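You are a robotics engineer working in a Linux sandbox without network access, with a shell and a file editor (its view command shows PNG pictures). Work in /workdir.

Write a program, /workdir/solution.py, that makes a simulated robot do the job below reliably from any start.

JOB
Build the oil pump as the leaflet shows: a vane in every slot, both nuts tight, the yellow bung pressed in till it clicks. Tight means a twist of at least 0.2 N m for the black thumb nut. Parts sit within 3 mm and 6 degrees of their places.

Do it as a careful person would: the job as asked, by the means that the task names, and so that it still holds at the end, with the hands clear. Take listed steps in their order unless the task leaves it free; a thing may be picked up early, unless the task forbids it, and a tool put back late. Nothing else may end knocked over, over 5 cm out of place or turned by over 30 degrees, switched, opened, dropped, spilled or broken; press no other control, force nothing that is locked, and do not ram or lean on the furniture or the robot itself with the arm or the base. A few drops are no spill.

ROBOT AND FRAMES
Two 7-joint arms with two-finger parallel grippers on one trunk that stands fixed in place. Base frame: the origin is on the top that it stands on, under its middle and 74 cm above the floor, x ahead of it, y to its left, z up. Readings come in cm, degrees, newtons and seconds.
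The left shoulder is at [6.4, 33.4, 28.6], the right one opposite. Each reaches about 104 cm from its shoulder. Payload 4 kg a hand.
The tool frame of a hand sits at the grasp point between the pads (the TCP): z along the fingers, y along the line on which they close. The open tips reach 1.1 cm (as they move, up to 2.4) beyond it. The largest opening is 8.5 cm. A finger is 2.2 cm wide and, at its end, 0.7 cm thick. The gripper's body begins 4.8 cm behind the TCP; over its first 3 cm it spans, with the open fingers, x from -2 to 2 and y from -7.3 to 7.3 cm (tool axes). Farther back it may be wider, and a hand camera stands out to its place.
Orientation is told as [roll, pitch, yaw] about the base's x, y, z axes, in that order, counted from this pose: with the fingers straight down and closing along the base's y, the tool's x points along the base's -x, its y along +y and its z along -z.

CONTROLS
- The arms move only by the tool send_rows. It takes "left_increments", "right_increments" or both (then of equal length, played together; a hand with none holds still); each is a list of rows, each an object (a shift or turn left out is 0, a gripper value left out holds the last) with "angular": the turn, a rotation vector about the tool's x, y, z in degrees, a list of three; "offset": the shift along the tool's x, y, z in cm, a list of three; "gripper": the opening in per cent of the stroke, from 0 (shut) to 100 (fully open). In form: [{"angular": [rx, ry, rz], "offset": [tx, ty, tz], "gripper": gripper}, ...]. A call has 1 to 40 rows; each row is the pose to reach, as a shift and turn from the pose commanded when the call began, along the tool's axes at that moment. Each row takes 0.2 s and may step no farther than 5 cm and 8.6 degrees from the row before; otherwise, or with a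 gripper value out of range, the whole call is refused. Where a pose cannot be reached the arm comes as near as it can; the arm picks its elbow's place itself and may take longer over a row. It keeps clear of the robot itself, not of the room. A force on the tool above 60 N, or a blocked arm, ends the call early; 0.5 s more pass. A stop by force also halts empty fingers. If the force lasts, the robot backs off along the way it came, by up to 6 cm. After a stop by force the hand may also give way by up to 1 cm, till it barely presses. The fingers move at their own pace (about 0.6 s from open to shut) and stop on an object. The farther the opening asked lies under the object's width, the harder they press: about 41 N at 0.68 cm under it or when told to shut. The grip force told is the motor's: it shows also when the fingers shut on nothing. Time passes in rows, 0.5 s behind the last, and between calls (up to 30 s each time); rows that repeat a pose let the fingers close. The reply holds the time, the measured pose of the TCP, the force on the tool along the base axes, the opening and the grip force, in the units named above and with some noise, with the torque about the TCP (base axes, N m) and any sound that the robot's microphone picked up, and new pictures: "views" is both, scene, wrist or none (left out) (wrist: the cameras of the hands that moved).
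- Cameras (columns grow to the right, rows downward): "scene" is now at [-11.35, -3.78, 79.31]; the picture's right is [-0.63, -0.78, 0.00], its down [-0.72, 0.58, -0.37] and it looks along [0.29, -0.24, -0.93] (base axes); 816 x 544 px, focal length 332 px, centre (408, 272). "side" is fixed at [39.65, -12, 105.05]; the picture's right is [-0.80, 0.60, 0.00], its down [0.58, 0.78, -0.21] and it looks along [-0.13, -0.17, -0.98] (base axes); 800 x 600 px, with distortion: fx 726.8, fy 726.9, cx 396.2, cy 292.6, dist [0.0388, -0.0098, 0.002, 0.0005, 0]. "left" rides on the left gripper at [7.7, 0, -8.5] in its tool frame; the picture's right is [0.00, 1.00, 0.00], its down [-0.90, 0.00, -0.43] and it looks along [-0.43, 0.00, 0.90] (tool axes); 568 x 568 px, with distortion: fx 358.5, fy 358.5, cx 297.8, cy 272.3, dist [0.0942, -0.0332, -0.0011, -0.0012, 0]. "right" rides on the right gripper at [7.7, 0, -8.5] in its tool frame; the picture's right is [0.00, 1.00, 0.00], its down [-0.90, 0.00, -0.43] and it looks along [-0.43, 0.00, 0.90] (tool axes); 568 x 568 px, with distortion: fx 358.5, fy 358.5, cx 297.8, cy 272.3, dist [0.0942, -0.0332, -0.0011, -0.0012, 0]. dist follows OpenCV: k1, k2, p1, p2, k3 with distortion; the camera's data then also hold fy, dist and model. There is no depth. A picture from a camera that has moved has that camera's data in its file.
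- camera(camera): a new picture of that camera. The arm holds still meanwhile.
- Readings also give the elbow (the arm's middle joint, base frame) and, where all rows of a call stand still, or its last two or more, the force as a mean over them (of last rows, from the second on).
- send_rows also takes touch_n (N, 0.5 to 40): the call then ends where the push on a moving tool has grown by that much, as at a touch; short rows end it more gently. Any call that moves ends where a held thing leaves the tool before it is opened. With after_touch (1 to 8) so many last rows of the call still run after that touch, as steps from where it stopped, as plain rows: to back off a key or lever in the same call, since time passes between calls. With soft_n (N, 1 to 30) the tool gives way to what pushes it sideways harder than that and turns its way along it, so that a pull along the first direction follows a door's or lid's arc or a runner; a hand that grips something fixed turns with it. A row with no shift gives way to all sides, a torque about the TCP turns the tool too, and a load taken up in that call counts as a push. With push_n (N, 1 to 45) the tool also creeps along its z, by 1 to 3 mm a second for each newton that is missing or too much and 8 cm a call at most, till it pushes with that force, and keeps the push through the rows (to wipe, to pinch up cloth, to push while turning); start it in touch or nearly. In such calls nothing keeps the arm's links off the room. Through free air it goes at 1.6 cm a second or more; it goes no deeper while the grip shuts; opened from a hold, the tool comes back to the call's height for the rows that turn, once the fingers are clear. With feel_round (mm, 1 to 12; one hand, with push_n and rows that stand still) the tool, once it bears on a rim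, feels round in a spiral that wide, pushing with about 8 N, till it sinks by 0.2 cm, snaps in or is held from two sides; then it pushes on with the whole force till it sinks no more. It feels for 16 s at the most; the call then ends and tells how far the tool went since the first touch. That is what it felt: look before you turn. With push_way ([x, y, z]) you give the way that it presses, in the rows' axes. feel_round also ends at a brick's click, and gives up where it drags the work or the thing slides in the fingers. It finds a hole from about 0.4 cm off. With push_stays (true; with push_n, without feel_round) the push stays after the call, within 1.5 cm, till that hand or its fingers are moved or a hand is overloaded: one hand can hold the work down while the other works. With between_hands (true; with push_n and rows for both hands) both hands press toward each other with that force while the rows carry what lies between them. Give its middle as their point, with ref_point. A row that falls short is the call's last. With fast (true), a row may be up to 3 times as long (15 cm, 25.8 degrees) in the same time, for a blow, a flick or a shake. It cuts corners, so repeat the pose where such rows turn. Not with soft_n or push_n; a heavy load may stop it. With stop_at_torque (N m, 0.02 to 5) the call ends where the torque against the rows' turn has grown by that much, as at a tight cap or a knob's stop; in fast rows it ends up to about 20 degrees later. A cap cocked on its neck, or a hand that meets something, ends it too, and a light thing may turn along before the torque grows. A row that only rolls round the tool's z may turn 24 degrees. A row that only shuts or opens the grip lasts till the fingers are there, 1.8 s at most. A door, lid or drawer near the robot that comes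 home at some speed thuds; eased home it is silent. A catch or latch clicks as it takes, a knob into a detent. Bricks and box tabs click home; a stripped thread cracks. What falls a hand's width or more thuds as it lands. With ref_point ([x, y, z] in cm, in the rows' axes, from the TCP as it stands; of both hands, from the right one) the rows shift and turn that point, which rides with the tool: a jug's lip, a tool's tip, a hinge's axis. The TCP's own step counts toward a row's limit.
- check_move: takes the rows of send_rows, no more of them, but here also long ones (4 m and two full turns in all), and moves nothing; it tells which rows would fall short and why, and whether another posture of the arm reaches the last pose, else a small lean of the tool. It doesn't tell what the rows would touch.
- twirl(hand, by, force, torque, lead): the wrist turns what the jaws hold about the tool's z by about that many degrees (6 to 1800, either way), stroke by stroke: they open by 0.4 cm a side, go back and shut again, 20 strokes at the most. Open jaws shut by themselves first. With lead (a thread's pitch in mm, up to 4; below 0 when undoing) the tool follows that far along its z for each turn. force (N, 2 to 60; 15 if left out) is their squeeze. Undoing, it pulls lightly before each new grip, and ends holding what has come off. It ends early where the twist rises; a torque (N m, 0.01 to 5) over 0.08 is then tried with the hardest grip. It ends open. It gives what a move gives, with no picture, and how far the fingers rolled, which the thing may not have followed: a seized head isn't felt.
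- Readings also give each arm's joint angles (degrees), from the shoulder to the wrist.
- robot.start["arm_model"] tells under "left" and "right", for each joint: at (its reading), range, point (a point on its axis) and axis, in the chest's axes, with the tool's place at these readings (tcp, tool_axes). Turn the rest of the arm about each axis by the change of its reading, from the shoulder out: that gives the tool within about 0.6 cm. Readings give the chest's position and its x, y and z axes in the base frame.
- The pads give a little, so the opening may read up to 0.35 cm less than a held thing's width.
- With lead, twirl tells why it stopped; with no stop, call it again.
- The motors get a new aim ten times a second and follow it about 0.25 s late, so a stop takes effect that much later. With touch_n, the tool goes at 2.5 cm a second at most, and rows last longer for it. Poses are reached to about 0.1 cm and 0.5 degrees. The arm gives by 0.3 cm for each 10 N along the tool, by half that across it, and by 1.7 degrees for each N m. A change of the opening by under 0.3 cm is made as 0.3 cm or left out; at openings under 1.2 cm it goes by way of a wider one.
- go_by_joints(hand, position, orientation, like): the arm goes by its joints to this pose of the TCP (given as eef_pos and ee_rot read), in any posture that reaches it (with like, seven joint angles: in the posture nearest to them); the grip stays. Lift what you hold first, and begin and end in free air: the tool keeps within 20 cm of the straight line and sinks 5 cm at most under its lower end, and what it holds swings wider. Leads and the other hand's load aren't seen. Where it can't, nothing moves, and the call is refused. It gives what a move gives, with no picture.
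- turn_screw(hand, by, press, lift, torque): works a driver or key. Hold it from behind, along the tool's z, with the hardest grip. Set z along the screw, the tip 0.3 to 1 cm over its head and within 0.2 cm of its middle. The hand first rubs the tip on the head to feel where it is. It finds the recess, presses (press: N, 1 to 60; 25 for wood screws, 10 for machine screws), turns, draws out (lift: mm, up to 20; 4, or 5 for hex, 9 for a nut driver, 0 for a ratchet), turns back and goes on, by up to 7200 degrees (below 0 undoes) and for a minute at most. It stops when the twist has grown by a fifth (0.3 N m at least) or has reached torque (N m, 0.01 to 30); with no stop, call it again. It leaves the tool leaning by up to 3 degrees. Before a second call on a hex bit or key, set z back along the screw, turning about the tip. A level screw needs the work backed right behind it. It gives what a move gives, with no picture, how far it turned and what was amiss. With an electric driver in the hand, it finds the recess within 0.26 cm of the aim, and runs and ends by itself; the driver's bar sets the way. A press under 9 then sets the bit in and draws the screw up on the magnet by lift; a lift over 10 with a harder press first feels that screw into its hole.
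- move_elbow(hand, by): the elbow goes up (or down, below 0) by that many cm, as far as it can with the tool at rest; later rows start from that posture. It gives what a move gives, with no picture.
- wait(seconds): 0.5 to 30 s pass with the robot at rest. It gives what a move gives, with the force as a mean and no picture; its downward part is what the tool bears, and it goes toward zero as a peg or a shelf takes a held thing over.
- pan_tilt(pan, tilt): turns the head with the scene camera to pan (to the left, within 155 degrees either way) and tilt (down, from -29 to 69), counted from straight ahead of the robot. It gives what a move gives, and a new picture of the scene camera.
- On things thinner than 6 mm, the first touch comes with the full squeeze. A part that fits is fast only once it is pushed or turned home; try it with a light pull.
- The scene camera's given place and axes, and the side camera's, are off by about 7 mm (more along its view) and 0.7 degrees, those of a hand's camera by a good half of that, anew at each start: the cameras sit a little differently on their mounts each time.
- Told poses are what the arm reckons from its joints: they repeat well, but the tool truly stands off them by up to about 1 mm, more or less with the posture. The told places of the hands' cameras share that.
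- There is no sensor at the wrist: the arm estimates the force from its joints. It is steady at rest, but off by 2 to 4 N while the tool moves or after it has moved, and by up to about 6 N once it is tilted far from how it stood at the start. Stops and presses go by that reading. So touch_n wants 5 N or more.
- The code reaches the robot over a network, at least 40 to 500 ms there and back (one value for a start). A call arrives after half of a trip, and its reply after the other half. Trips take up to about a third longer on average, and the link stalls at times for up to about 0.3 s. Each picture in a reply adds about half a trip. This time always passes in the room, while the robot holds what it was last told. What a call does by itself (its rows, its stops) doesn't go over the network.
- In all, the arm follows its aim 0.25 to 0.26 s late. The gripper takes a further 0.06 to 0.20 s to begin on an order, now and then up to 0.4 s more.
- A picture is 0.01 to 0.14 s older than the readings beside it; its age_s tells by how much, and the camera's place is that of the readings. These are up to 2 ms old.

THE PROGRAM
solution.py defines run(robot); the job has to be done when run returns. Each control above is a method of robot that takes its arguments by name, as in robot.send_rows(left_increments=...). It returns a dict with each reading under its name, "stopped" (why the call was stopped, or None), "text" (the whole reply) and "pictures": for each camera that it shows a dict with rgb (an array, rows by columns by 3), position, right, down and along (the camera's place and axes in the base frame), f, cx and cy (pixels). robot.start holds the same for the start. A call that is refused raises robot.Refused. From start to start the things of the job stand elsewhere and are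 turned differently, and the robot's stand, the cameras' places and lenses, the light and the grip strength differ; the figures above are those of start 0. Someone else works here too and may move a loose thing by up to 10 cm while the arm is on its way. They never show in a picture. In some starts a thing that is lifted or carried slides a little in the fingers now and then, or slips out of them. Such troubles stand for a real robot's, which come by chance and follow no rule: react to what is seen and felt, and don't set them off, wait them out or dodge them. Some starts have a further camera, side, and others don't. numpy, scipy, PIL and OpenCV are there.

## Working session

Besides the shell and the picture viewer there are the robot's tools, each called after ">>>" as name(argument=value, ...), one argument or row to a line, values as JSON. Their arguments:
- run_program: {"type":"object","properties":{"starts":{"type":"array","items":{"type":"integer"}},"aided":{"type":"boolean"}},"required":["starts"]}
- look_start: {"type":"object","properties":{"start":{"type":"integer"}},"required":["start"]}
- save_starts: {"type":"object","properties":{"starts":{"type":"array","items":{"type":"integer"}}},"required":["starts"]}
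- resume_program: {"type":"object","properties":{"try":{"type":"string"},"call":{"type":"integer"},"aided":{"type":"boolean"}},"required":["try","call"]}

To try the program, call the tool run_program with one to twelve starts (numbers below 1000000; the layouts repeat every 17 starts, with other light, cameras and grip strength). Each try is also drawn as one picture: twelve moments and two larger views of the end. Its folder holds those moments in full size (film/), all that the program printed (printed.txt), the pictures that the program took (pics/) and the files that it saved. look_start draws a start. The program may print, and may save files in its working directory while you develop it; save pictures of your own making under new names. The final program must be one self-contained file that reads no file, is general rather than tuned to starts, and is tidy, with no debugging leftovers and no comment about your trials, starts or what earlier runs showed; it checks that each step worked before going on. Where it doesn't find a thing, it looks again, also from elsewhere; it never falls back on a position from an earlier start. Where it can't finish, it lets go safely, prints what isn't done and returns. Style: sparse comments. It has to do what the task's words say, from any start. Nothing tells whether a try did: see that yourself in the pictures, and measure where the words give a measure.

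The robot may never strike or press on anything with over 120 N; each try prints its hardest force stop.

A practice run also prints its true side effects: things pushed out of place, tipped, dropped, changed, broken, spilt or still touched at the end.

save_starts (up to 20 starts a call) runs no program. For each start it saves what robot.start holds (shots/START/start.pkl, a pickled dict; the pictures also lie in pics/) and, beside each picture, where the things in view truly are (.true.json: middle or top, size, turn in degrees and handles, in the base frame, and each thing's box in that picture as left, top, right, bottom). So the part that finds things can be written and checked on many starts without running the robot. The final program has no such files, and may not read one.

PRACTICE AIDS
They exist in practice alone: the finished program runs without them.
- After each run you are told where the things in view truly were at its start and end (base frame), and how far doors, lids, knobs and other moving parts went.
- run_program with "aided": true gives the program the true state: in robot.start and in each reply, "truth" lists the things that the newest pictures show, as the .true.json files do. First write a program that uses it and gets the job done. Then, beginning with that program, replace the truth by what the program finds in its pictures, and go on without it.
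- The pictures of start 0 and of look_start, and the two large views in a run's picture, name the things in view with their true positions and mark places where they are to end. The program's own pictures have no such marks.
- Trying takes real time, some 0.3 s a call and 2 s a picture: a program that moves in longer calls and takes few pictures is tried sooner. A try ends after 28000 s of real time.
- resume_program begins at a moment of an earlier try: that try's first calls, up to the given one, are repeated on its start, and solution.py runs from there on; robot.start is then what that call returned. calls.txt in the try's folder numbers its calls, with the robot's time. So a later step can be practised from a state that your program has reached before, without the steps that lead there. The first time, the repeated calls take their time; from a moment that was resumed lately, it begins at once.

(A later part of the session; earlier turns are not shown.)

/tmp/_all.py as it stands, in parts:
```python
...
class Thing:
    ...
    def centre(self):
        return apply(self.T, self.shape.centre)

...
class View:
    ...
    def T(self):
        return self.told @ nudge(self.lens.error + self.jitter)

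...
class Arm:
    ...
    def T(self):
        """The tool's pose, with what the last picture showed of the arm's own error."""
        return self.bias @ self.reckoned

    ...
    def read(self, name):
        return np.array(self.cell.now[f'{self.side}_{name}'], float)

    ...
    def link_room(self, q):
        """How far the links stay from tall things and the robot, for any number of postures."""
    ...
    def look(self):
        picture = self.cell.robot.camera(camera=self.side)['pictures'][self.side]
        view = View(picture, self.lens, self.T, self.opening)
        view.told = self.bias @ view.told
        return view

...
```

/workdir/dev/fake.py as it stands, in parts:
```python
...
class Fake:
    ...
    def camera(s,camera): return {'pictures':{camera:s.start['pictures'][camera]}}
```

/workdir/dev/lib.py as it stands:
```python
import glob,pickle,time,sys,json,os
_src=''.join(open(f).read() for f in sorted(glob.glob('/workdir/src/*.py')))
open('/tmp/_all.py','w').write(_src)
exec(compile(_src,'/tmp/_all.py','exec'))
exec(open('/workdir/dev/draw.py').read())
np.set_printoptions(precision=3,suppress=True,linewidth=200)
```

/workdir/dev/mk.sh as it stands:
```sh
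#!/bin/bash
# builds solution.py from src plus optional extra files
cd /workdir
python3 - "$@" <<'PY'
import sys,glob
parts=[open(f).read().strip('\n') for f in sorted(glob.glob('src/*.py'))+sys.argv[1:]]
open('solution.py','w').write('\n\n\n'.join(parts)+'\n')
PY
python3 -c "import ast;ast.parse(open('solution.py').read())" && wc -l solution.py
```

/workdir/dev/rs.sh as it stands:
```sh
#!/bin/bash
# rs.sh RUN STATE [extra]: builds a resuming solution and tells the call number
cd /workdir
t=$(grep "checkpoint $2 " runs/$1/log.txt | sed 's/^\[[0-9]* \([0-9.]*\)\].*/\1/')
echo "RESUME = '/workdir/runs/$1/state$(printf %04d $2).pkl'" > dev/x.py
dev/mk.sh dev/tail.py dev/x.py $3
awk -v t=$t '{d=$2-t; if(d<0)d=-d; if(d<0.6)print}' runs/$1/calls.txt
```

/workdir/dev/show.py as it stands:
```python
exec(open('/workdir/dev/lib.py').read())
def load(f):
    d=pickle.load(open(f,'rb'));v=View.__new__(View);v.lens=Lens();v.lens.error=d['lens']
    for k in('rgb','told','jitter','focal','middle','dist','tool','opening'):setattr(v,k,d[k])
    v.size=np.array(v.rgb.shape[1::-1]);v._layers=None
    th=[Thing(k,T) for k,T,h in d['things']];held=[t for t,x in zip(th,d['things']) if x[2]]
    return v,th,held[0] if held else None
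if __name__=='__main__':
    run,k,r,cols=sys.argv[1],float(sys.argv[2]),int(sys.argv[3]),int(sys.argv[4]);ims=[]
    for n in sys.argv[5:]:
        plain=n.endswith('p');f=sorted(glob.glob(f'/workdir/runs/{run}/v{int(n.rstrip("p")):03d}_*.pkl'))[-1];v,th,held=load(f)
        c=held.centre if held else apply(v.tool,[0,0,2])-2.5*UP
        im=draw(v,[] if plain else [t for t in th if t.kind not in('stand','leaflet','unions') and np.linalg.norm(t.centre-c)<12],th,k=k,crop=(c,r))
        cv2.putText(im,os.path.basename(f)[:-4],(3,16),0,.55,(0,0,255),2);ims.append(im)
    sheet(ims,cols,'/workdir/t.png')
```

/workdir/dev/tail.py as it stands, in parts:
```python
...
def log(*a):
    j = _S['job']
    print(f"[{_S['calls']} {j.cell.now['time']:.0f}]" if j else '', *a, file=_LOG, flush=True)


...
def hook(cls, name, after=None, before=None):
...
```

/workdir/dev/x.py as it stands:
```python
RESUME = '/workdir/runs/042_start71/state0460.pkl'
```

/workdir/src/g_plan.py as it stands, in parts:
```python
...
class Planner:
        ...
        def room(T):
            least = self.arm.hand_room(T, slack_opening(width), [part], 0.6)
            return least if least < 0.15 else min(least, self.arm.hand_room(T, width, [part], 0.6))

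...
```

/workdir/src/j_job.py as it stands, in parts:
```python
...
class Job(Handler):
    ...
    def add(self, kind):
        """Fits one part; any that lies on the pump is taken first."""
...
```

>>> run_program(
  starts=[79,80,81,82,83,84],
)

```text
start 79: the program ran to its end; ended at 1514 s after 593 calls; force stops 0; side effects: none; picture: runs/044_start79/film.png
truly, at the start (base frame, cm): port plate middle [15.0, 77.5, 2.2], turned -90.0 degrees; port plate middle [24.0, 77.5, 2.2], turned -90.0 degrees; pump rotor middle [10.1, 56.1, 1.2], turned 159.0 degrees; cam ring middle [9.1, 66.6, 1.2], turned 16.0 degrees; pump vane middle [16.5, 30.2, 1.8], turned 0.0 degrees; pump vane middle [16.5, 26.0, 1.8], turned 0.0 degrees; pump vane middle [16.5, 21.8, 1.8], turned 0.0 degrees; pump vane middle [24.0, 30.2, 1.8], turned 0.0 degrees; pump vane middle [24.0, 26.0, 1.8], turned 0.0 degrees; pump vane middle [24.0, 21.8, 1.8], turned 0.0 degrees; pump cover middle [4.6, 45.0, 0.9], turned 161.0 degrees; black thumb nut middle [3.7, 20.8, 0.8], turned 141.0 degrees; black thumb nut middle [24.3, 47.5, 0.8], turned -69.0 degrees; priming bung middle [-2.3, 62.3, 1.0], turned 116.0 degrees; pump leaflet middle [42.9, 52.0, 13.3], turned -87.0 degrees; pen pot middle [52.0, 13.0, 4.9], turned -90.0 degrees
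truly, at the end (base frame, cm): port plate middle [18.5, 51.0, 6.1], turned 90.0 degrees; port plate middle [18.5, 51.0, 3.1], turned 90.0 degrees; pump rotor middle [18.5, 51.0, 4.6], turned 91.0 degrees; cam ring middle [18.5, 50.9, 4.6], turned 90.0 degrees; pump vane middle [17.2, 51.7, 4.6], turned 151.0 degrees; pump vane middle [19.8, 51.8, 4.6], turned 31.0 degrees; pump vane middle [19.9, 50.3, 4.6], turned -30.0 degrees; pump vane middle [18.5, 52.5, 4.6], turned 91.0 degrees; pump vane middle [17.2, 50.2, 4.6], turned 31.0 degrees; pump vane middle [18.6, 49.5, 4.6], turned 91.0 degrees; pump cover middle [18.5, 51.0, 7.2], turned 90.0 degrees; black thumb nut middle [18.5, 47.0, 8.3], turned -66.0 degrees; black thumb nut middle [18.5, 55.0, 8.3], turned -109.0 degrees; priming bung middle [18.5, 51.0, 8.2], turned -1.0 degrees; box leaflet middle [44.9, -25.0, 13.3], turned -90.0 degrees; pump leaflet middle [42.9, 52.0, 13.3], turned -87.0 degrees
truly, parts that move: spares box left back ear turns from 90 (shut) to 0 (open) degrees: 0 at the start, 0 to 0 on the way, 0 at the end; spares box inner wall turns from 90 (shut) to 0 (open) degrees: 0 at the start, 0 to 0 on the way, 0 at the end; spares box wall top turns from 90 (shut) to 0 (open) degrees: -0 at the start, -0 to -0 on the way, -0 at the end; spares box left front ear turns from 90 (shut) to 0 (open) degrees: -0 at the start, -0 to -0 on the way, -0 at the end

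start 80: the program ran to its end; ended at 1219 s after 504 calls; force stops 0; side effects: none; picture: runs/044_start80/film.png
truly, at the start (base frame, cm): port plate middle [20.0, -72.5, 2.2], turned 90.0 degrees; port plate middle [11.0, -72.5, 2.2], turned 90.0 degrees; pump rotor middle [3.2, -43.4, 1.2], turned 175.0 degrees; cam ring middle [33.5, -70.6, 1.2], turned 136.0 degrees; pump vane middle [18.5, -25.2, 1.8], turned -180.0 degrees; pump vane middle [18.5, -21.0, 1.8], turned -180.0 degrees; pump vane middle [18.5, -16.8, 1.8], turned -180.0 degrees; pump vane middle [11.0, -25.2, 1.8], turned -180.0 degrees; pump vane middle [11.0, -21.0, 1.8], turned -180.0 degrees; pump vane middle [11.0, -16.8, 1.8], turned -180.0 degrees; pump cover middle [8.0, -60.2, 0.9], turned 74.0 degrees; black thumb nut middle [21.2, -59.5, 0.8], turned -103.0 degrees; black thumb nut middle [24.5, -40.4, 0.8], turned -105.0 degrees; priming bung middle [24.0, -14.8, 1.0], turned 7.0 degrees; spares box right front ear middle [30.9, 13.2, 0.2], turned to -0.0 degrees (shut 90.0, open 0.0)
truly, at the end (base frame, cm): port plate middle [16.5, -46.0, 6.1], turned -90.0 degrees; port plate middle [16.5, -46.0, 3.1], turned 90.0 degrees; pump rotor middle [16.5, -46.0, 4.6], turned -151.0 degrees; cam ring middle [16.5, -46.0, 4.6], turned -90.0 degrees; pump vane middle [16.5, -47.8, 4.6], turned 89.0 degrees; pump vane middle [16.5, -44.4, 4.6], turned 90.0 degrees; pump vane middle [17.9, -46.8, 4.6], turned 150.0 degrees; pump vane middle [17.8, -45.3, 4.6], turned -150.0 degrees; pump vane middle [15.3, -45.2, 4.6], turned 150.0 degrees; pump vane middle [15.1, -46.7, 4.6], turned -151.0 degrees; pump cover middle [16.5, -46.0, 7.2], turned 90.0 degrees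; black thumb nut middle [16.5, -42.0, 8.3], turned -125.0 degrees; black thumb nut middle [16.5, -50.0, 8.3], turned 95.0 degrees; priming bung middle [16.5, -46.0, 8.2], turned 138.0 degrees; spares box right back ear middle [30.9, 33.2, 0.2], turned to 0.0 degrees (shut 90.0, open 0.0); spares box right side middle [30.9, 23.3, 0.2], turned to 0.0 degrees (shut 90.0, open 0.0)
truly, parts that move: spares box right front ear turns from 90 (shut) to 0 (open) degrees: -0 at the start, -0 to -0 on the way, -0 at the end; spares box right back ear turns from 90 (shut) to 0 (open) degrees: 0 at the start, 0 to 0 on the way, 0 at the end; spares box right side turns from 90 (shut) to 0 (open) degrees: 0 at the start, 0 to 0 on the way, 0 at the end; spares box inner wall turns from 90 (shut) to 0 (open) degrees: 0 at the start, 0 to 0 on the way, 0 at the end; spares box wall top turns from 90 (shut) to 0 (open) degrees: -0 at the start, -0 to -0 on the way, -0 at the end; spares box left front ear turns from 90 (shut) to 0 (open) degrees: -0 at the start, -0 to -0 on the way, -0 at the end

start 81: the program ran to its end; ended at 1394 s after 582 calls; force stops 0; side effects: none; picture: runs/044_start81/film.png
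truly, at the start (base frame, cm): port plate middle [15.0, 77.5, 2.2], turned -90.0 degrees; port plate middle [24.0, 77.5, 2.2], turned -90.0 degrees; pump rotor middle [10.6, 44.1, 1.2], turned -89.0 degrees; cam ring middle [26.5, 62.9, 1.2], turned -4.0 degrees; pump vane middle [16.5, 30.2, 1.8], turned 0.0 degrees; pump vane middle [16.5, 26.0, 1.8], turned 0.0 degrees; pump vane middle [16.5, 21.8, 1.8], turned 0.0 degrees; pump vane middle [24.0, 30.2, 1.8], turned 0.0 degrees; pump vane middle [24.0, 26.0, 1.8], turned 0.0 degrees; pump vane middle [24.0, 21.8, 1.8], turned 0.0 degrees; pump cover middle [11.9, 63.6, 0.9], turned -140.0 degrees; black thumb nut middle [-2.8, 46.2, 0.8], turned 59.0 degrees; black thumb nut middle [11.8, 25.4, 0.8], turned 84.0 degrees; priming bung middle [25.5, 10.3, 1.0], turned 16.0 degrees; pen pot middle [52.0, 13.0, 4.9], turned -90.0 degrees; spares box left front ear middle [23.9, -8.2, 0.2], turned to -0.0 degrees (shut 90.0, open 0.0)
truly, at the end (base frame, cm): port plate middle [18.5, 51.0, 3.1], turned 90.0 degrees; port plate middle [18.5, 51.0, 6.1], turned 90.0 degrees; cam ring middle [18.6, 51.0, 4.6], turned 90.0 degrees; pump vane middle [17.2, 51.7, 4.6], turned 150.0 degrees; pump vane middle [18.5, 49.5, 4.6], turned 90.0 degrees; pump vane middle [19.8, 50.2, 4.6], turned -30.0 degrees; pump vane middle [17.2, 50.2, 4.6], turned 29.0 degrees; pump vane middle [18.5, 52.5, 4.6], turned -90.0 degrees; pump vane middle [19.9, 51.7, 4.6], turned 29.0 degrees; pump cover middle [18.5, 51.0, 7.2], turned -90.0 degrees; black thumb nut middle [18.5, 47.0, 8.3], turned -141.0 degrees; black thumb nut middle [18.5, 55.0, 8.3], turned 109.0 degrees; priming bung middle [18.5, 51.0, 8.2], turned 52.0 degrees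; box leaflet middle [44.9, -25.0, 13.3], turned -90.0 degrees; pump leaflet middle [46.2, 52.8, 13.3], turned -82.0 degrees; spares box left back ear middle [23.9, -28.2, 0.2], turned to 0.0 degrees (shut 90.0, open 0.0)
truly, parts that move: spares box left front ear turns from 90 (shut) to 0 (open) degrees: -0 at the start, -0 to -0 on the way, -0 at the end; spares box left side turns from 90 (shut) to 0 (open) degrees: 0 at the start, 0 to 0 on the way, 0 at the end; spares box inner wall turns from 90 (shut) to 0 (open) degrees: 0 at the start, 0 to 0 on the way, 0 at the end; spares box wall top turns from 90 (shut) to 0 (open) degrees: -0 at the start, -0 to -0 on the way, -0 at the end; spares box left back ear turns from 90 (shut) to 0 (open) degrees: 0 at the start, 0 to 0 on the way, 0 at the end

start 82: the program ran to its end; ended at 1281 s after 512 calls; force stops 0; side effects: none; picture: runs/044_start82/film.png
truly, at the start (base frame, cm): port plate middle [20.0, -62.5, 2.2], turned 90.0 degrees; port plate middle [11.0, -62.5, 2.2], turned 90.0 degrees; pump rotor middle [29.4, -56.0, 1.2], turned -79.0 degrees; cam ring middle [24.4, -37.5, 1.2], turned 127.0 degrees; pump vane middle [18.5, -15.2, 1.8], turned -180.0 degrees; pump vane middle [18.5, -11.0, 1.8], turned -180.0 degrees; pump vane middle [18.5, -6.8, 1.8], turned -180.0 degrees; pump vane middle [11.0, -15.2, 1.8], turned -180.0 degrees; pump vane middle [11.0, -11.0, 1.8], turned -180.0 degrees; pump vane middle [11.0, -6.8, 1.8], turned -180.0 degrees; pump cover middle [9.9, -45.6, 0.9], turned 136.0 degrees; black thumb nut middle [35.3, -40.5, 0.8], turned 76.0 degrees; black thumb nut middle [35.3, -26.8, 0.8], turned -150.0 degrees; priming bung middle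 [15.6, -22.4, 1.0], turned 67.0 degrees; spares box right front ear middle [30.9, 23.2, 0.2], turned to -0.0 degrees (shut 90.0, open 0.0)
truly, at the end (base frame, cm): port plate middle [16.5, -36.0, 3.1], turned 90.0 degrees; port plate middle [16.5, -36.0, 6.1], turned 90.0 degrees; pump rotor middle [16.5, -36.0, 4.6], turned 150.0 degrees; cam ring middle [16.5, -36.0, 4.6], turned 90.0 degrees; pump vane middle [17.9, -36.8, 4.6], turned 149.0 degrees; pump vane middle [16.5, -34.4, 4.6], turned 90.0 degrees; pump vane middle [17.8, -35.2, 4.6], turned -151.0 degrees; pump vane middle [15.2, -35.2, 4.6], turned 150.0 degrees; pump vane middle [15.2, -36.7, 4.6], turned -149.0 degrees; pump vane middle [16.5, -37.5, 4.6], turned 90.0 degrees; pump cover middle [16.6, -36.0, 7.2], turned 90.0 degrees; black thumb nut middle [16.5, -32.0, 8.3], turned 42.0 degrees; black thumb nut middle [16.5, -40.0, 8.3], turned -49.0 degrees; priming bung middle [16.6, -36.0, 8.2], turned 16.0 degrees; spares box right side middle [30.9, 33.3, 0.2], turned to 0.0 degrees (shut 90.0, open 0.0); spares box right front ear middle [30.9, 23.2, 0.2], turned to -0.0 degrees (shut 90.0, open 0.0)
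truly, parts that move: spares box right front ear turns from 90 (shut) to 0 (open) degrees: -0 at the start, -0 to -0 on the way, -0 at the end; spares box right side turns from 90 (shut) to 0 (open) degrees: 0 at the start, 0 to 0 on the way, 0 at the end; spares box inner wall turns from 90 (shut) to 0 (open) degrees: 0 at the start, 0 to 0 on the way, 0 at the end; spares box wall top turns from 90 (shut) to 0 (open) degrees: -0 at the start, -0 to -0 on the way, -0 at the end

start 83: the program ran to its end; ended at 1503 s after 622 calls; force stops 0; side effects: none; picture: runs/044_start83/film.png
truly, at the start (base frame, cm): port plate middle [20.0, -72.5, 2.2], turned 90.0 degrees; port plate middle [11.0, -72.5, 2.2], turned 90.0 degrees; pump rotor middle [8.5, -57.4, 1.2], turned -98.0 degrees; cam ring middle [29.2, -61.9, 1.2], turned 98.0 degrees; pump vane middle [18.5, -25.2, 1.8], turned -180.0 degrees; pump vane middle [18.5, -21.0, 1.8], turned -180.0 degrees; pump vane middle [18.5, -16.8, 1.8], turned -180.0 degrees; pump vane middle [11.0, -25.2, 1.8], turned -180.0 degrees; pump vane middle [11.0, -21.0, 1.8], turned -180.0 degrees; pump vane middle [11.0, -16.8, 1.8], turned -180.0 degrees; pump cover middle [33.2, -43.5, 0.9], turned -128.0 degrees; black thumb nut middle [15.2, -30.2, 0.8], turned -113.0 degrees; black thumb nut middle [36.1, -28.6, 0.8], turned -178.0 degrees; priming bung middle [23.2, -10.3, 1.0], turned -74.0 degrees; spares box right front ear middle [30.9, 13.2, 0.2], turned to -0.0 degrees (shut 90.0, open 0.0)
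truly, at the end (base frame, cm): port plate middle [16.6, -46.0, 6.1], turned 90.0 degrees; port plate middle [16.5, -46.0, 3.1], turned 90.0 degrees; pump rotor middle [16.5, -46.0, 4.6], turned -30.0 degrees; cam ring middle [16.5, -46.0, 4.6], turned 90.0 degrees; pump vane middle [16.5, -47.6, 4.6], turned 90.0 degrees; pump vane middle [16.5, -44.5, 4.6], turned 90.0 degrees; pump vane middle [17.9, -46.8, 4.6], turned 150.0 degrees; pump vane middle [15.2, -45.3, 4.6], turned -30.0 degrees; pump vane middle [17.9, -45.2, 4.6], turned -150.0 degrees; pump vane middle [15.2, -46.8, 4.6], turned -150.0 degrees; pump cover middle [16.6, -46.0, 7.2], turned 90.0 degrees; black thumb nut middle [16.5, -50.0, 8.3], turned 11.0 degrees; black thumb nut middle [16.5, -42.0, 8.3], turned -46.0 degrees; priming bung middle [16.5, -46.0, 8.2], turned -141.0 degrees; spares box right back ear middle [30.9, 33.2, 0.2], turned to 0.0 degrees (shut 90.0, open 0.0); spares box right side middle [30.9, 23.3, 0.2], turned to 0.0 degrees (shut 90.0, open 0.0)
truly, parts that move: spares box right front ear turns from 90 (shut) to 0 (open) degrees: -0 at the start, -0 to -0 on the way, -0 at the end; spares box right side turns from 90 (shut) to 0 (open) degrees: 0 at the start, 0 to 0 on the way, 0 at the end; spares box back wall turns from 90 (shut) to 0 (open) degrees: -0 at the start, -0 to -0 on the way, -0 at the end; spares box inner wall turns from 90 (shut) to 0 (open) degrees: 0 at the start, 0 to 0 on the way, 0 at the end; spares box wall top turns from 90 (shut) to 0 (open) degrees: -0 at the start, -0 to -0 on the way, -0 at the end; spares box left front ear turns from 90 (shut) to 0 (open) degrees: -0 at the start, -0 to -0 on the way, -0 at the end; spares box right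 back ear turns from 90 (shut) to 0 (open) degrees: 0 at the start, 0 to 0 on the way, 0 at the end

start 84: the program ran to its end; ended at 1403 s after 578 calls; force stops 0; side effects: none; picture: runs/044_start84/film.png
truly, at the start (base frame, cm): port plate middle [20.0, -62.5, 2.2], turned 90.0 degrees; port plate middle [11.0, -62.5, 2.2], turned 90.0 degrees; pump rotor middle [25.6, -27.9, 1.2], turned -8.0 degrees; cam ring middle [22.6, -48.0, 1.2], turned -62.0 degrees; pump vane middle [18.5, -15.2, 1.8], turned -180.0 degrees; pump vane middle [18.5, -11.0, 1.8], turned -180.0 degrees; pump vane middle [18.5, -6.8, 1.8], turned -180.0 degrees; pump vane middle [11.0, -15.2, 1.8], turned -180.0 degrees; pump vane middle [11.0, -11.0, 1.8], turned -180.0 degrees; pump vane middle [11.0, -6.8, 1.8], turned -180.0 degrees; pump cover middle [5.3, -16.6, 0.9], turned 98.0 degrees; black thumb nut middle [10.0, -25.6, 0.8], turned 63.0 degrees; black thumb nut middle [24.1, -4.1, 0.8], turned -158.0 degrees; priming bung middle [27.4, -14.1, 1.0], turned -64.0 degrees
truly, at the end (base frame, cm): port plate middle [16.5, -36.0, 3.1], turned 90.0 degrees; port plate middle [16.5, -36.0, 6.1], turned 90.0 degrees; pump rotor middle [16.5, -36.0, 4.6], turned -149.0 degrees; cam ring middle [16.5, -36.0, 4.6], turned -90.0 degrees; pump vane middle [17.9, -36.7, 4.6], turned 150.0 degrees; pump vane middle [17.8, -35.2, 4.6], turned -149.0 degrees; pump vane middle [15.1, -35.2, 4.6], turned 151.0 degrees; pump vane middle [15.2, -36.8, 4.6], turned -147.0 degrees; pump vane middle [16.5, -37.5, 4.6], turned 90.0 degrees; pump vane middle [16.5, -34.5, 4.6], turned 90.0 degrees; pump cover middle [16.5, -36.0, 7.2], turned -91.0 degrees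; black thumb nut middle [16.5, -32.0, 8.3], turned -88.0 degrees; black thumb nut middle [16.5, -40.0, 8.3], turned -111.0 degrees; priming bung middle [16.5, -36.0, 8.2], turned 123.0 degrees; spares box right side middle [30.9, 33.3, 0.2], turned to 0.0 degrees (shut 90.0, open 0.0); spares box right front ear middle [30.9, 23.2, 0.2], turned to -0.0 degrees (shut 90.0, open 0.0)
truly, parts that move: spares box right side turns from 90 (shut) to 0 (open) degrees: 0 at the start, 0 to 0 on the way, 0 at the end; spares box right front ear turns from 90 (shut) to 0 (open) degrees: -0 at the start, -0 to -0 on the way, -0 at the end; spares box inner wall turns from 90 (shut) to 0 (open) degrees: 0 at the start, 0 to 0 on the way, 0 at the end; spares box wall top turns from 90 (shut) to 0 (open) degrees: -0 at the start, -0 to -0 on the way, -0 at the end
```

```bash
cd /workdir; for s in 79 80 81 82 83 84; do echo "=== $s"; cat runs/044_start$s/printed.txt | tail -3; grep -E "\*\*|!!|lost at|twist|EXC|relay|drag|STOP|heard|end cpu|found|set down|press " runs/044_start$s/log.txt | grep -v '!! call Lost\|!! add Lost' | cut -c1-170; done
```

```text
=== 79
[119 311]    lost at [16.63 26.1   5.18] send_rows 0.0 stopped in row 5 (left hand): the held thing left the tool; the commanded pose is now the measured one []
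[119 311] ** recover the vane slipped out of the fingers
[133 346]   found vane [16.59 26.07  1.69] 0 0.48 
[369 930]   twist 0.281 bite 46 calls 16
[381 960]    lost at [22.03 31.72  8.15] go_by_joints 0.0 stopped (left hand): the held thing left the tool; the commanded pose is now the measured one []
[381 960] ** recover the nut slipped out of the fingers
[412 1030] !! close_view Trouble no place to look from
[435 1085]   found nut [21.23 31.23  1.22] 90 0.48 
[435 1085] plan nut STOP cost 4.3 lean -25 drop 0.00 open 3.98 cpu 6
[458 1140]    lost at [30.67 15.3   4.59] send_rows 0.0 stopped in row 5 (left hand): the held thing left the tool; the commanded pose is now the measured one []
[458 1140] ** recover the nut slipped out of the fingers
[472 1172]   found nut [30.2  14.79  1.23] 90 0.54 
[570 1465]   twist 0.287 bite 46 calls 16
[588 1500]    call send_rows stopped:  ['heard: snap'] F [ 0.9 -5.5 21.7] M [ 0.27 -0.14  0.2 ]
[593 1514] end cpu 103 fitted 14
=== 80
[253 554]    lost at [  7.95 -60.33  11.38] go_by_joints 0.0 stopped (right hand): the held thing left the tool; the commanded pose is now the measured one ['heard: thud'
[253 554] ** recover the cover slipped out of the fingers
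[267 578]   found cover [  7.87 -60.27   0.84] 0 0.74 
[377 872]   twist 0.293 bite 46 calls 13
[480 1159]   twist 0.275 bite 46 calls 18
[499 1205]    call send_rows stopped:  ['heard: snap'] F [-0.4  3.4 23.4] M [-0.55 -0.14 -0.14]
[504 1219] end cpu 59 fitted 14
=== 81
[159 353]    lost at [24.09 21.69  8.13] go_by_joints 0.0 None []
[159 353] ** recover the vane slipped out of the fingers
[181 407]   found vane [22.86 23.82  1.48] 90 0.79 
[192 434]    lost at [24.6  33.29  8.92] go_by_joints 0.0 stopped (left hand): the held thing left the tool; the commanded pose is now the measured one []
[192 434] ** recover the vane slipped out of the fingers
[206 471]   found vane [23.44 35.25  0.39] 90 0.74 
[226 520] plan vane STOP cost 8.1 lean 15 drop 0.00 open 3.70 cpu 4
[235 552]    lost at [29.1  15.98  3.64] go_by_joints 0.0 stopped (left hand): the held thing left the tool; the commanded pose is now the measured one []
[235 552] ** recover the vane slipped out of the fingers
[249 584]   found vane [29.98 14.08  0.1 ] 90 0.65 
[249 584] plan vane STOP cost 7.0 lean -35 drop 0.00 open 1.90 cpu 2
[285 655] plan vane STOP cost 9.5 lean -35 drop 0.00 open 2.46 cpu 1
[297 688] !! settle Trouble the hand met something
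[297 688] ** recover the hand met something
[307 718]   set down
[459 1080]   twist 0.263 bite 46 calls 19
[560 1350]   twist 0.266 bite 46 calls 20
[577 1381]    call send_rows stopped:  ['heard: snap'] F [-3.4 -3.2 18.7] M [-0.17  0.11  0.06]
[582 1394] end cpu 104 fitted 14
=== 82
[107 240] ** recover the vane isn't where it was
[121 272]   found vane [ 18.5  -10.95   1.75] 0 0.77 
[372 903]   twist 0.306 bite 46 calls 16
[375 913] !! start_nut Lost the nut isn't where it was
[375 913] ** recover the nut isn't where it was
[391 941]   found nut [ 34.95 -35.02   0.79] 0 0.84 
[488 1232]   twist 0.304 bite 46 calls 16
[507 1267]    call send_rows stopped:  ['heard: snap'] F [ 1.7  1.5 20.2] M [-0.28  0.07  0.2 ]
[512 1281] end cpu 62 fitted 14
=== 83
[56 135]    lost at [ 12.18 -54.24  12.43] go_by_joints 0.0 stopped (right hand): the held thing left the tool; the commanded pose is now the measured one ['heard: thud']
[56 135] ** recover the rotor slipped out of the fingers
[72 167]   found rotor [ 10.75 -55.82   1.19] 0 0.69 
[184 387]    lost at [ 17.59 -34.46  11.35] go_by_joints 0.0 stopped (right hand): the held thing left the tool; the commanded pose is now the measured one ['heard: thud'
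[184 387] ** recover the vane slipped out of the fingers
[201 432]   found vane [ 14.12 -35.48   0.55] 90 0.79 
[201 432] plan vane STOP cost 7.3 lean -40 drop 0.00 open 1.90 cpu 2
[300 640]    lost at [ 19.95 -72.52   5.34] send_rows 0.0 stopped in row 5 (right hand): the held thing left the tool; the commanded pose is now the measured one []
[300 640] ** recover the plate slipped out of the fingers
[314 670]   found plate [ 19.98 -72.4    2.19] 0 0.82 
[324 693]    lost at [ 16.69 -73.5    7.26] go_by_joints 0.0 stopped (right hand): the held thing left the tool; the commanded pose is now the measured one []
[324 693] ** recover the plate slipped out of the fingers
[338 729]   found plate [ 16.88 -74.05   1.76] 11 0.81 
[469 1079]   twist 0.312 bite 46 calls 15
[478 1106]    lost at [ 36.03 -28.6    3.99] send_rows 0.0 stopped in row 5 (right hand): the held thing left the tool; the commanded pose is now the measured one []
[478 1106] ** recover the nut slipped out of the fingers
[493 1140]   found nut [ 35.97 -28.63   0.76] 0 0.77 
[600 1455]   twist 0.279 bite 46 calls 20
[617 1489]    call send_rows stopped:  ['heard: snap'] F [ 3.4 -0.8 18.9] M [0.13 0.36 0.22]
[622 1502] end cpu 100 fitted 14
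=== 84
[99 227]    lost at [ 21.06 -29.82   9.28] go_by_joints 0.0 stopped (right hand): the held thing left the tool; the commanded pose is now the measured one []
[99 227] ** recover the vane slipped out of the fingers
[113 259]   found vane [ 21.32 -27.94   1.15] 0 0.8 
[255 543] plan cover STOP cost 5.3 lean 25 drop 0.00 open 8.24 cpu 5
[393 934]   twist 0.318 bite 46 calls 16
[431 1012] !! start_nut Trouble the nut didn't take the thread
[431 1012] ** recover the nut didn't take the thread
[446 1044]   set down
[540 1307]   twist 0.298 bite 46 calls 16
[541 1309] plan bung STOP cost 2.3 lean 0 drop 0.00 open 3.40 cpu 13
[572 1388]    call send_rows stopped:  ['heard: snap'] F [ 4.5 -4.4 11.7] M [0.37 0.07 0.49]
[578 1402] end cpu 88 fitted 14
```

```bash
cd /workdir && awk -F'[][ ]' '$2>=249 && $2<=335' runs/044_start81/log.txt | cut -c1-200 | grep -v register; echo; awk -F'[][ ]' '$2>=393 && $2<=470' runs/044_start84/log.txt | cut -c1-200; echo; awk -F'[][ ]' '$2>=100 && $2<=125' runs/044_start82/log.txt | cut -c1-200
```

```text
[249 584]   suspects [53, 54, 55] [30. 14.] [(array([30. , 14.1,  0.1]), 90, np.float64(0.65))] cpu 1 []
[249 584]   found vane [29.98 14.08  0.1 ] 90 0.65 
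[249 584] == checkpoint 249 vane
[249 584] plan vane STOP cost 7.0 lean -35 drop 0.00 open 1.90 cpu 2
[251 590]   confirm 56 vane True 0.77 [-0.04  0.12 -0.   -0.01 -0.01 -0.05]
[256 598]   held vane 0.48 29.0 [0.03 0.   0.01 0.   0.21 0.  ]
[261 609]   hold 57 0.64 [-0.12 -0.02 -0.08 -0.   -0.01 -0.  ] 
[262 610]    settle [-0.03 -0.06  2.57] [-0.03 -0.02 -0.01] [ 0.2   0.06 -0.22]
[263 613]   lower -0.02 [-0.2  1.1 -0.3]
[265 616] plan vane final cost 4.3 lean 10 drop 1.59 open 1.90 cpu 0
[269 621]   confirm 58 vane True 0.79 [ 0.03 -0.09 -0.   -0.    0.   -0.36]
[274 628]   held vane 0.48 29.4 [ 0.03  0.    0.02  0.   -0.1   0.  ]
[279 647]   hold 59 0.31 [ 0.05  0.    0.03 -0.   -0.02  0.  ] 
[280 648]    settle [ 0.04 -0.05  0.45] [ 0.01 -0.01 -0.01] [ 0.08 -0.06 -0.05]
[281 650]   lower 0.03 [ 1.6 -0.9  0.5]
[285 655]   sight 60 vane True 0.31 [0. 0. 0. 0. 0. 0.] z 3.4
[285 655] == checkpoint 285 vane
[285 655] plan vane STOP cost 9.5 lean -35 drop 0.00 open 2.46 cpu 1
[289 668]   confirm 61 vane True 0.68 [-0.09  0.01  0.02 -0.   -0.01  0.16]
[294 675]   held vane 1.12 32.4 [ 0.06 -0.    0.09  0.    0.11  0.  ]
[296 687]   hold 62 0.53 [ 0.01 -0.01  0.02 -0.    0.   -0.  ] 
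[297 688] !! settle Trouble the hand met something
[297 688] ** recover the hand met something
[303 711]   hold 63 0.5 [-0.   -0.01 -0.03 -0.   -0.19 -0.  ] 
[304 713]    settle [-0.01 -0.05  2.64] [-0.02  0.02 -0.01] [-0.1   0.19 -0.04]
[305 715]   lower 0.09 [-0.4 -1.4  2.2]
[307 718]   set down
[307 718] == checkpoint 307 vane
[307 718] plan vane final cost 4.1 lean -5 drop 1.50 open 1.90 cpu 0
[312 729]   confirm 64 vane True 0.8 [-0.06 -0.08 -0.01  0.    0.01  0.69]
[317 736]   held vane 0.48 29.3 [-0.02  0.   -0.01  0.   -0.01  0.  ]
[323 746]   hold 65 0.33 [-0.01  0.01 -0.   -0.   -0.01  0.  ] 
[324 747]    settle [-0.09 -0.08  0.46] [-0.05 -0.02  0.01] [-0.05  0.02 -0.06]
[325 750]   lower 0.01 [-0.5  0.  -2.1]
[329 754]   sight 66 vane True 0.33 [0. 0. 0. 0. 0. 0.] z 3.4
[329 754] == checkpoint 329 plate
[329 754] plan plate final cost 2.2 lean 10 drop 0.39 open 6.80 cpu 0
[332 758]   confirm 67 plate True 0.9 [-0.14 -0.11 -0.02 -0.07  0.01 -0.19]

[393 934]   twist 0.318 bite 46 calls 16
[394 935]   tight 0.0
[394 935] == checkpoint 394 nut
[394 935] plan nut final cost 4.3 lean 40 drop 0.00 open 3.98 cpu 0
[399 948]   confirm 64 nut True 0.63 [-0.11 -0.    0.    0.   -0.    0.  ]
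[404 956]   held nut 2.59 29.7 [-0.05  0.    0.02  0.   -0.    0.  ]
[415 980]   hold 65 0.59 [-0.13  0.01  0.22 -0.03 -8.48 -0.03] 
[427 1005]   hold 66 0.61 [-0.07  0.02  0.05  0.04 -0.28  0.06] 
[427 1005]    register [ 0.01 -0.03 -0.07 -0.08 -0.03 -0.01]
[428 1006]    settle [-0.   -0.02  0.31] [-0.03 -0.02  0.02] [ 0.21  0.03 -0.19]
[429 1008]   lower -0.02 [-2.3  2.2  3.5]
[431 1012] !! start_nut Trouble the nut didn't take the thread
[431 1012] ** recover the nut didn't take the thread
[442 1036]   hold 67 0.68 [ 0.06  0.03 -0.08  0.01 -0.37  0.01] 
[443 1038]    settle [-0.04 -0.02  2.68] [-0.05 -0.03 -0.02] [0.02 0.35 0.04]
[444 1041]   lower -0.01 [-2.   3.1  3.2]
[446 1044]   set down
[446 1044] == checkpoint 446 nut
[446 1044] plan nut final cost 4.1 lean 35 drop 0.00 open 3.98 cpu 0
[449 1047]   confirm 68 nut True 0.74 [-0.   -0.18  0.    0.   -0.    0.  ]
[454 1055]   held nut 2.59 29.6 [ 0.03  0.   -0.04  0.   -0.1   0.  ]
[462 1077]   hold 69 0.67 [-0.09  0.01  0.11 -0.    0.16 -0.  ] 
[462 1077]    register [ 0.02  0.   -0.06 -0.12 -0.06 -0.02]
[463 1078]    settle [ 0.01 -0.03  0.27] [-0.02  0.02  0.01] [-0.12  0.08 -0.07]
[464 1080]   lower 0.07 [-1.4  2.2  6.6]
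[469 1089]   strokes 150.0 45 [  80.79   28.53   30.    138.1     9.16   56.87 -156.66]

[100 229]   lower -0.03 [-0.8  0.7  2.9]
[104 233]    register [-0.01  0.01  0.   -0.03 -0.   -0.02]
[104 233]   sight 22 vane True 0.72 [0. 0. 0. 0. 0. 0.] z 3.4
[104 233] == checkpoint 104 vane
[104 233] plan vane final cost 6.5 lean 35 drop 1.28 open 1.90 cpu 2
[107 240]   confirm 23 vane False 0.31 [0. 0. 0. 0. 0. 0.]
[107 240] !! add Lost the vane isn't where it was
[107 240] ** recover the vane isn't where it was
[114 256]   suspects [24, 25, 26] [ 19. -11.] [(array([ 18.5, -10.9,   1.7]), 0, np.float64(0.74)), (array([ 18.4, -10.8,   2.5]), 0, np.float64(0.27))] cpu 4 []
[121 272]   suspects [27, 28, 29] [ 18. -11.] [(array([ 18.5, -10.9,   1.7]), 0, np.float64(0.77)), (array([ 18.5, -11. ,   2.5]), 0, np.float64(0.27))] cpu 2 []
[121 272]   found vane [ 18.5  -10.95   1.75] 0 0.77 
[121 272] == checkpoint 121 vane
[121 272] plan vane final cost 6.8 lean 35 drop 1.43 open 1.90 cpu 2
[123 286]   confirm 30 vane True 0.8 [ 0.05 -0.07 -0.    0.02  0.01 -0.24]
```

```bash
cd /workdir && ls runs/044_start81 | grep -v "^v[0-9]\|^state" ; grep -n " 68[5-9]\.[0-9] s\| 67[0-9]\.[0-9] s" runs/044_start81/calls.txt | cut -c1-250; ls runs/044_start81/v06*; cat dev/show3.py
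```

```text
calls.txt
film
film.png
log.txt
pics
printed.txt
solution.py
283:283 670.0 s send_rows
284:284 672.6 s send_rows
285:285 673.8 s send_rows
286:286 675.3 s send_rows
287:287 686.6 s go_by_joints
288:288 686.6 s camera
289:289 688.3 s send_rows
290:290 689.5 s go_by_joints
runs/044_start81/v060_sight.pkl
runs/044_start81/v061_confirm.pkl
runs/044_start81/v062_hold.pkl
runs/044_start81/v063_hold.pkl
runs/044_start81/v064_confirm.pkl
runs/044_start81/v065_hold.pkl
runs/044_start81/v066_sight.pkl
runs/044_start81/v067_confirm.pkl
runs/044_start81/v068_hold.pkl
runs/044_start81/v069_sight.pkl
exec(open('/workdir/dev/show.py').read().split("if __name__")[0])
# show3.py half_cm cols run:n,n... : plain crops round the pump's top
h,cols=float(sys.argv[1]),int(sys.argv[2]);ims=[]
for a in sys.argv[3:]:
    run,ns=a.split(':')
    run=glob.glob(f'/workdir/runs/{run.replace("_","_start")}')[0]
    for n in ns.split(','):
        f=sorted(glob.glob(f'{run}/v{int(n):03d}_*.pkl'))[-1];v,th,held=load(f)
        c=apply([t for t in th if t.kind=='body'][0].T,[0,0,5.8]);uv=v.project(c);r=h*v.focal[0]/np.linalg.norm(c-v.T[:3,3])
        k=150/r;im=cv2.warpAffine(v.rgb[...,::-1],np.array([[k,0,150-k*uv[0]],[0,k,150-k*uv[1]]]),(300,300),flags=cv2.INTER_CUBIC)
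        ang=np.degrees(np.arccos(unit(v.T[:3,3]-c)[2]))
        cv2.putText(im,a.split(':')[0][4:]+' '+os.path.basename(f)[1:-4]+f' {ang:.0f}',(3,16),0,.5,(0,0,255),2);ims.append(im)
sheet(ims,cols,'/workdir/t.png')
```

```bash
cd /workdir && cat > dev/x10.py <<'EOF'
def _st(s, r, p, T, *a, **k):
    if r:
        log('MOVE stopped', r, 'F0', p, 'F', s.read('wrist_force'), 'T', s.T[:3, 3], 'goal', T[:3, 3], 'q', s.q, 'room', s.room(s.q), s.link_room(s.q))
        log([(t.kind, t.centre.round(1)) for t in s.cell.things])
        s.cell.robot.camera(camera='scene')
        s.look()
hook(Arm, 'move', _st, lambda s, *a, **k: s.read('wrist_force'))
def experiment(j):
    try:
        j.add('vane')
    except Trouble as e:
        log('TROUBLE', e)
EOF
dev/rs.sh 044_start81 285 dev/x10.py
```

```text
2723 solution.py
276 654.6 s send_rows
277 654.6 s camera
```

>>> resume_program(
  try="044_start81",
  call=277,
)

```text
start 81: the program ran to its end; ended at 668 s after 4 calls; force stops 0; side effects: none; picture: runs/045_start81/film.png
truly, at the start (base frame, cm): port plate middle [15.0, 77.5, 2.2], turned -90.0 degrees; port plate middle [24.0, 77.5, 2.2], turned -90.0 degrees; pump rotor middle [10.6, 44.1, 1.2], turned -89.0 degrees; cam ring middle [26.5, 62.9, 1.2], turned -4.0 degrees; pump vane middle [16.5, 30.2, 1.8], turned 0.0 degrees; pump vane middle [16.5, 26.0, 1.8], turned 0.0 degrees; pump vane middle [16.5, 21.8, 1.8], turned 0.0 degrees; pump vane middle [24.0, 30.2, 1.8], turned 0.0 degrees; pump vane middle [24.0, 26.0, 1.8], turned 0.0 degrees; pump vane middle [24.0, 21.8, 1.8], turned 0.0 degrees; pump cover middle [11.9, 63.6, 0.9], turned -140.0 degrees; black thumb nut middle [-2.8, 46.2, 0.8], turned 59.0 degrees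; black thumb nut middle [11.8, 25.4, 0.8], turned 84.0 degrees; priming bung middle [25.5, 10.3, 1.0], turned 16.0 degrees; pen pot middle [52.0, 13.0, 4.9], turned -90.0 degrees; spares box left front ear middle [23.9, -8.2, 0.2], turned to -0.0 degrees (shut 90.0, open 0.0)
truly, at the end (base frame, cm): port plate middle [18.5, 51.0, 3.1], turned 90.0 degrees; port plate middle [24.0, 77.5, 2.2], turned -90.0 degrees; pump rotor middle [18.5, 51.0, 4.6], turned -30.0 degrees; cam ring middle [18.5, 50.9, 4.6], turned 90.0 degrees; pump vane middle [17.2, 51.7, 4.6], turned 150.0 degrees; pump vane middle [18.5, 49.4, 4.6], turned 90.0 degrees; pump vane middle [19.9, 50.2, 4.6], turned -31.0 degrees; pump vane middle [17.2, 50.2, 4.6], turned 30.0 degrees; pump vane middle [26.1, 35.0, 0.3], turned 162.0 degrees; pump vane middle [29.7, 15.7, 0.3], turned 147.0 degrees; pump cover middle [11.9, 63.6, 0.9], turned -140.0 degrees; black thumb nut middle [-2.8, 46.2, 0.8], turned 59.0 degrees; black thumb nut middle [11.8, 25.4, 0.8], turned 84.0 degrees; priming bung middle [25.5, 10.3, 1.0], turned 16.0 degrees; pen pot middle [52.0, 13.0, 4.9], turned -90.0 degrees; spares box left front ear middle [23.9, -8.2, 0.2], turned to -0.0 degrees (shut 90.0, open 0.0)
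truly, parts that move: spares box left front ear turns from 90 (shut) to 0 (open) degrees: -0 at the start, -0 to -0 on the way, -0 at the end; spares box left side turns from 90 (shut) to 0 (open) degrees: 0 at the start, 0 to 0 on the way, 0 at the end; spares box inner wall turns from 90 (shut) to 0 (open) degrees: 0 at the start, 0 to 0 on the way, 0 at the end; spares box wall top turns from 90 (shut) to 0 (open) degrees: -0 at the start, -0 to -0 on the way, -0 at the end
```

```bash
cd /workdir && cat runs/045_start81/log.txt | cut -c1-250; python3 - <<'EOF'
exec(open('/workdir/dev/lib.py').read()) if False else None
import pickle, numpy as np
np.set_printoptions(precision=2, suppress=True, linewidth=200)
for n in ('v061_confirm','v062_hold','v063_hold'):
    d=pickle.load(open(f'/workdir/runs/044_start81/{n}.pkl','rb'))
    print(n, d['tool'][:3,3], d['tool'][:3,2], d['tool'][:3,0], d['opening'])
    print([(k,T[:3,3].round(1)) for k,T,h in d['things'] if h])
print([(k,T[:3,3].round(1)) for k,T,h in d['things']])
EOF
ls runs/044_start81/pics | sed -n 58,68p
```

```text
[285 654] == checkpoint 285 vane
[285 654] plan vane STOP cost 9.5 lean -35 drop 0.00 open 2.46 cpu 2
[289 668]   confirm 61 vane False 0.17 [0. 0. 0. 0. 0. 0.]
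[289 668] !! add Lost the vane isn't where it was
[289 668] TROUBLE the vane isn't where it was
[289 668] end cpu 3 fitted 8
v061_confirm [31.38 14.34  5.89] [-0.56 -0.11 -0.82] [ 0.8   0.16 -0.58] 6.49
[]
v062_hold [39.65 11.27  6.01] [-0.7  -0.41 -0.58] [-0.51 -0.29  0.81] 1.12
[('vane', array([37.5, 10. ,  3.4]))]
v063_hold [33.75  4.7   5.96] [ 0.41  0.71 -0.58] [0.29 0.5  0.82] 1.09
[('vane', array([35. ,  6.8,  3.4]))]
[('body', array([18.5, 51. , -0.1])), ('leaflet', array([46.3, 52.8, -0.1])), ('ring', array([18.5, 51. ,  3.2])), ('cover', array([11.9, 63.6, -0.2])), ('rotor', array([18.5, 51. ,  3.3])), ('plate', array([18.5, 51. ,  2.7])), ('plate', array([24.1, 77.6,  1.8])), ('stand', array([15.1, 77.6, -0.1])), ('board', array([19.6, 77.6, -0.1])), ('stand', array([24.1, 77.6, -0.1])), ('rack', array([16.5, 25.9, -0.2])), ('rack', array([24. , 25.9, -0.2])), ('vane', array([19.9, 50.2,  3.3])), ('vane', array([18.5, 49.4,  3.3])), ('vane', array([17.2, 51.8,  3.3])), ('vane', array([17.1, 50.2,  3.3])), ('nut', array([11.8, 25.3, -0.1])), ('nut', array([-2.8, 46.1, -0.1])), ('bung', array([25.6, 10.2, -0.1])), ('block', array([ 3. , 25.4, -0.1])), ('unions', array([18.5, 51. , -0.1])), ('vane', array([18.5, 52.5,  3.3])), ('vane', array([35. ,  6.8,  3.4]))]
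157_left.png
162_left.json
162_left.png
172_left.json
172_left.png
178_left.json
178_left.png
183_left.json
183_left.png
193_left.json
193_left.png
```

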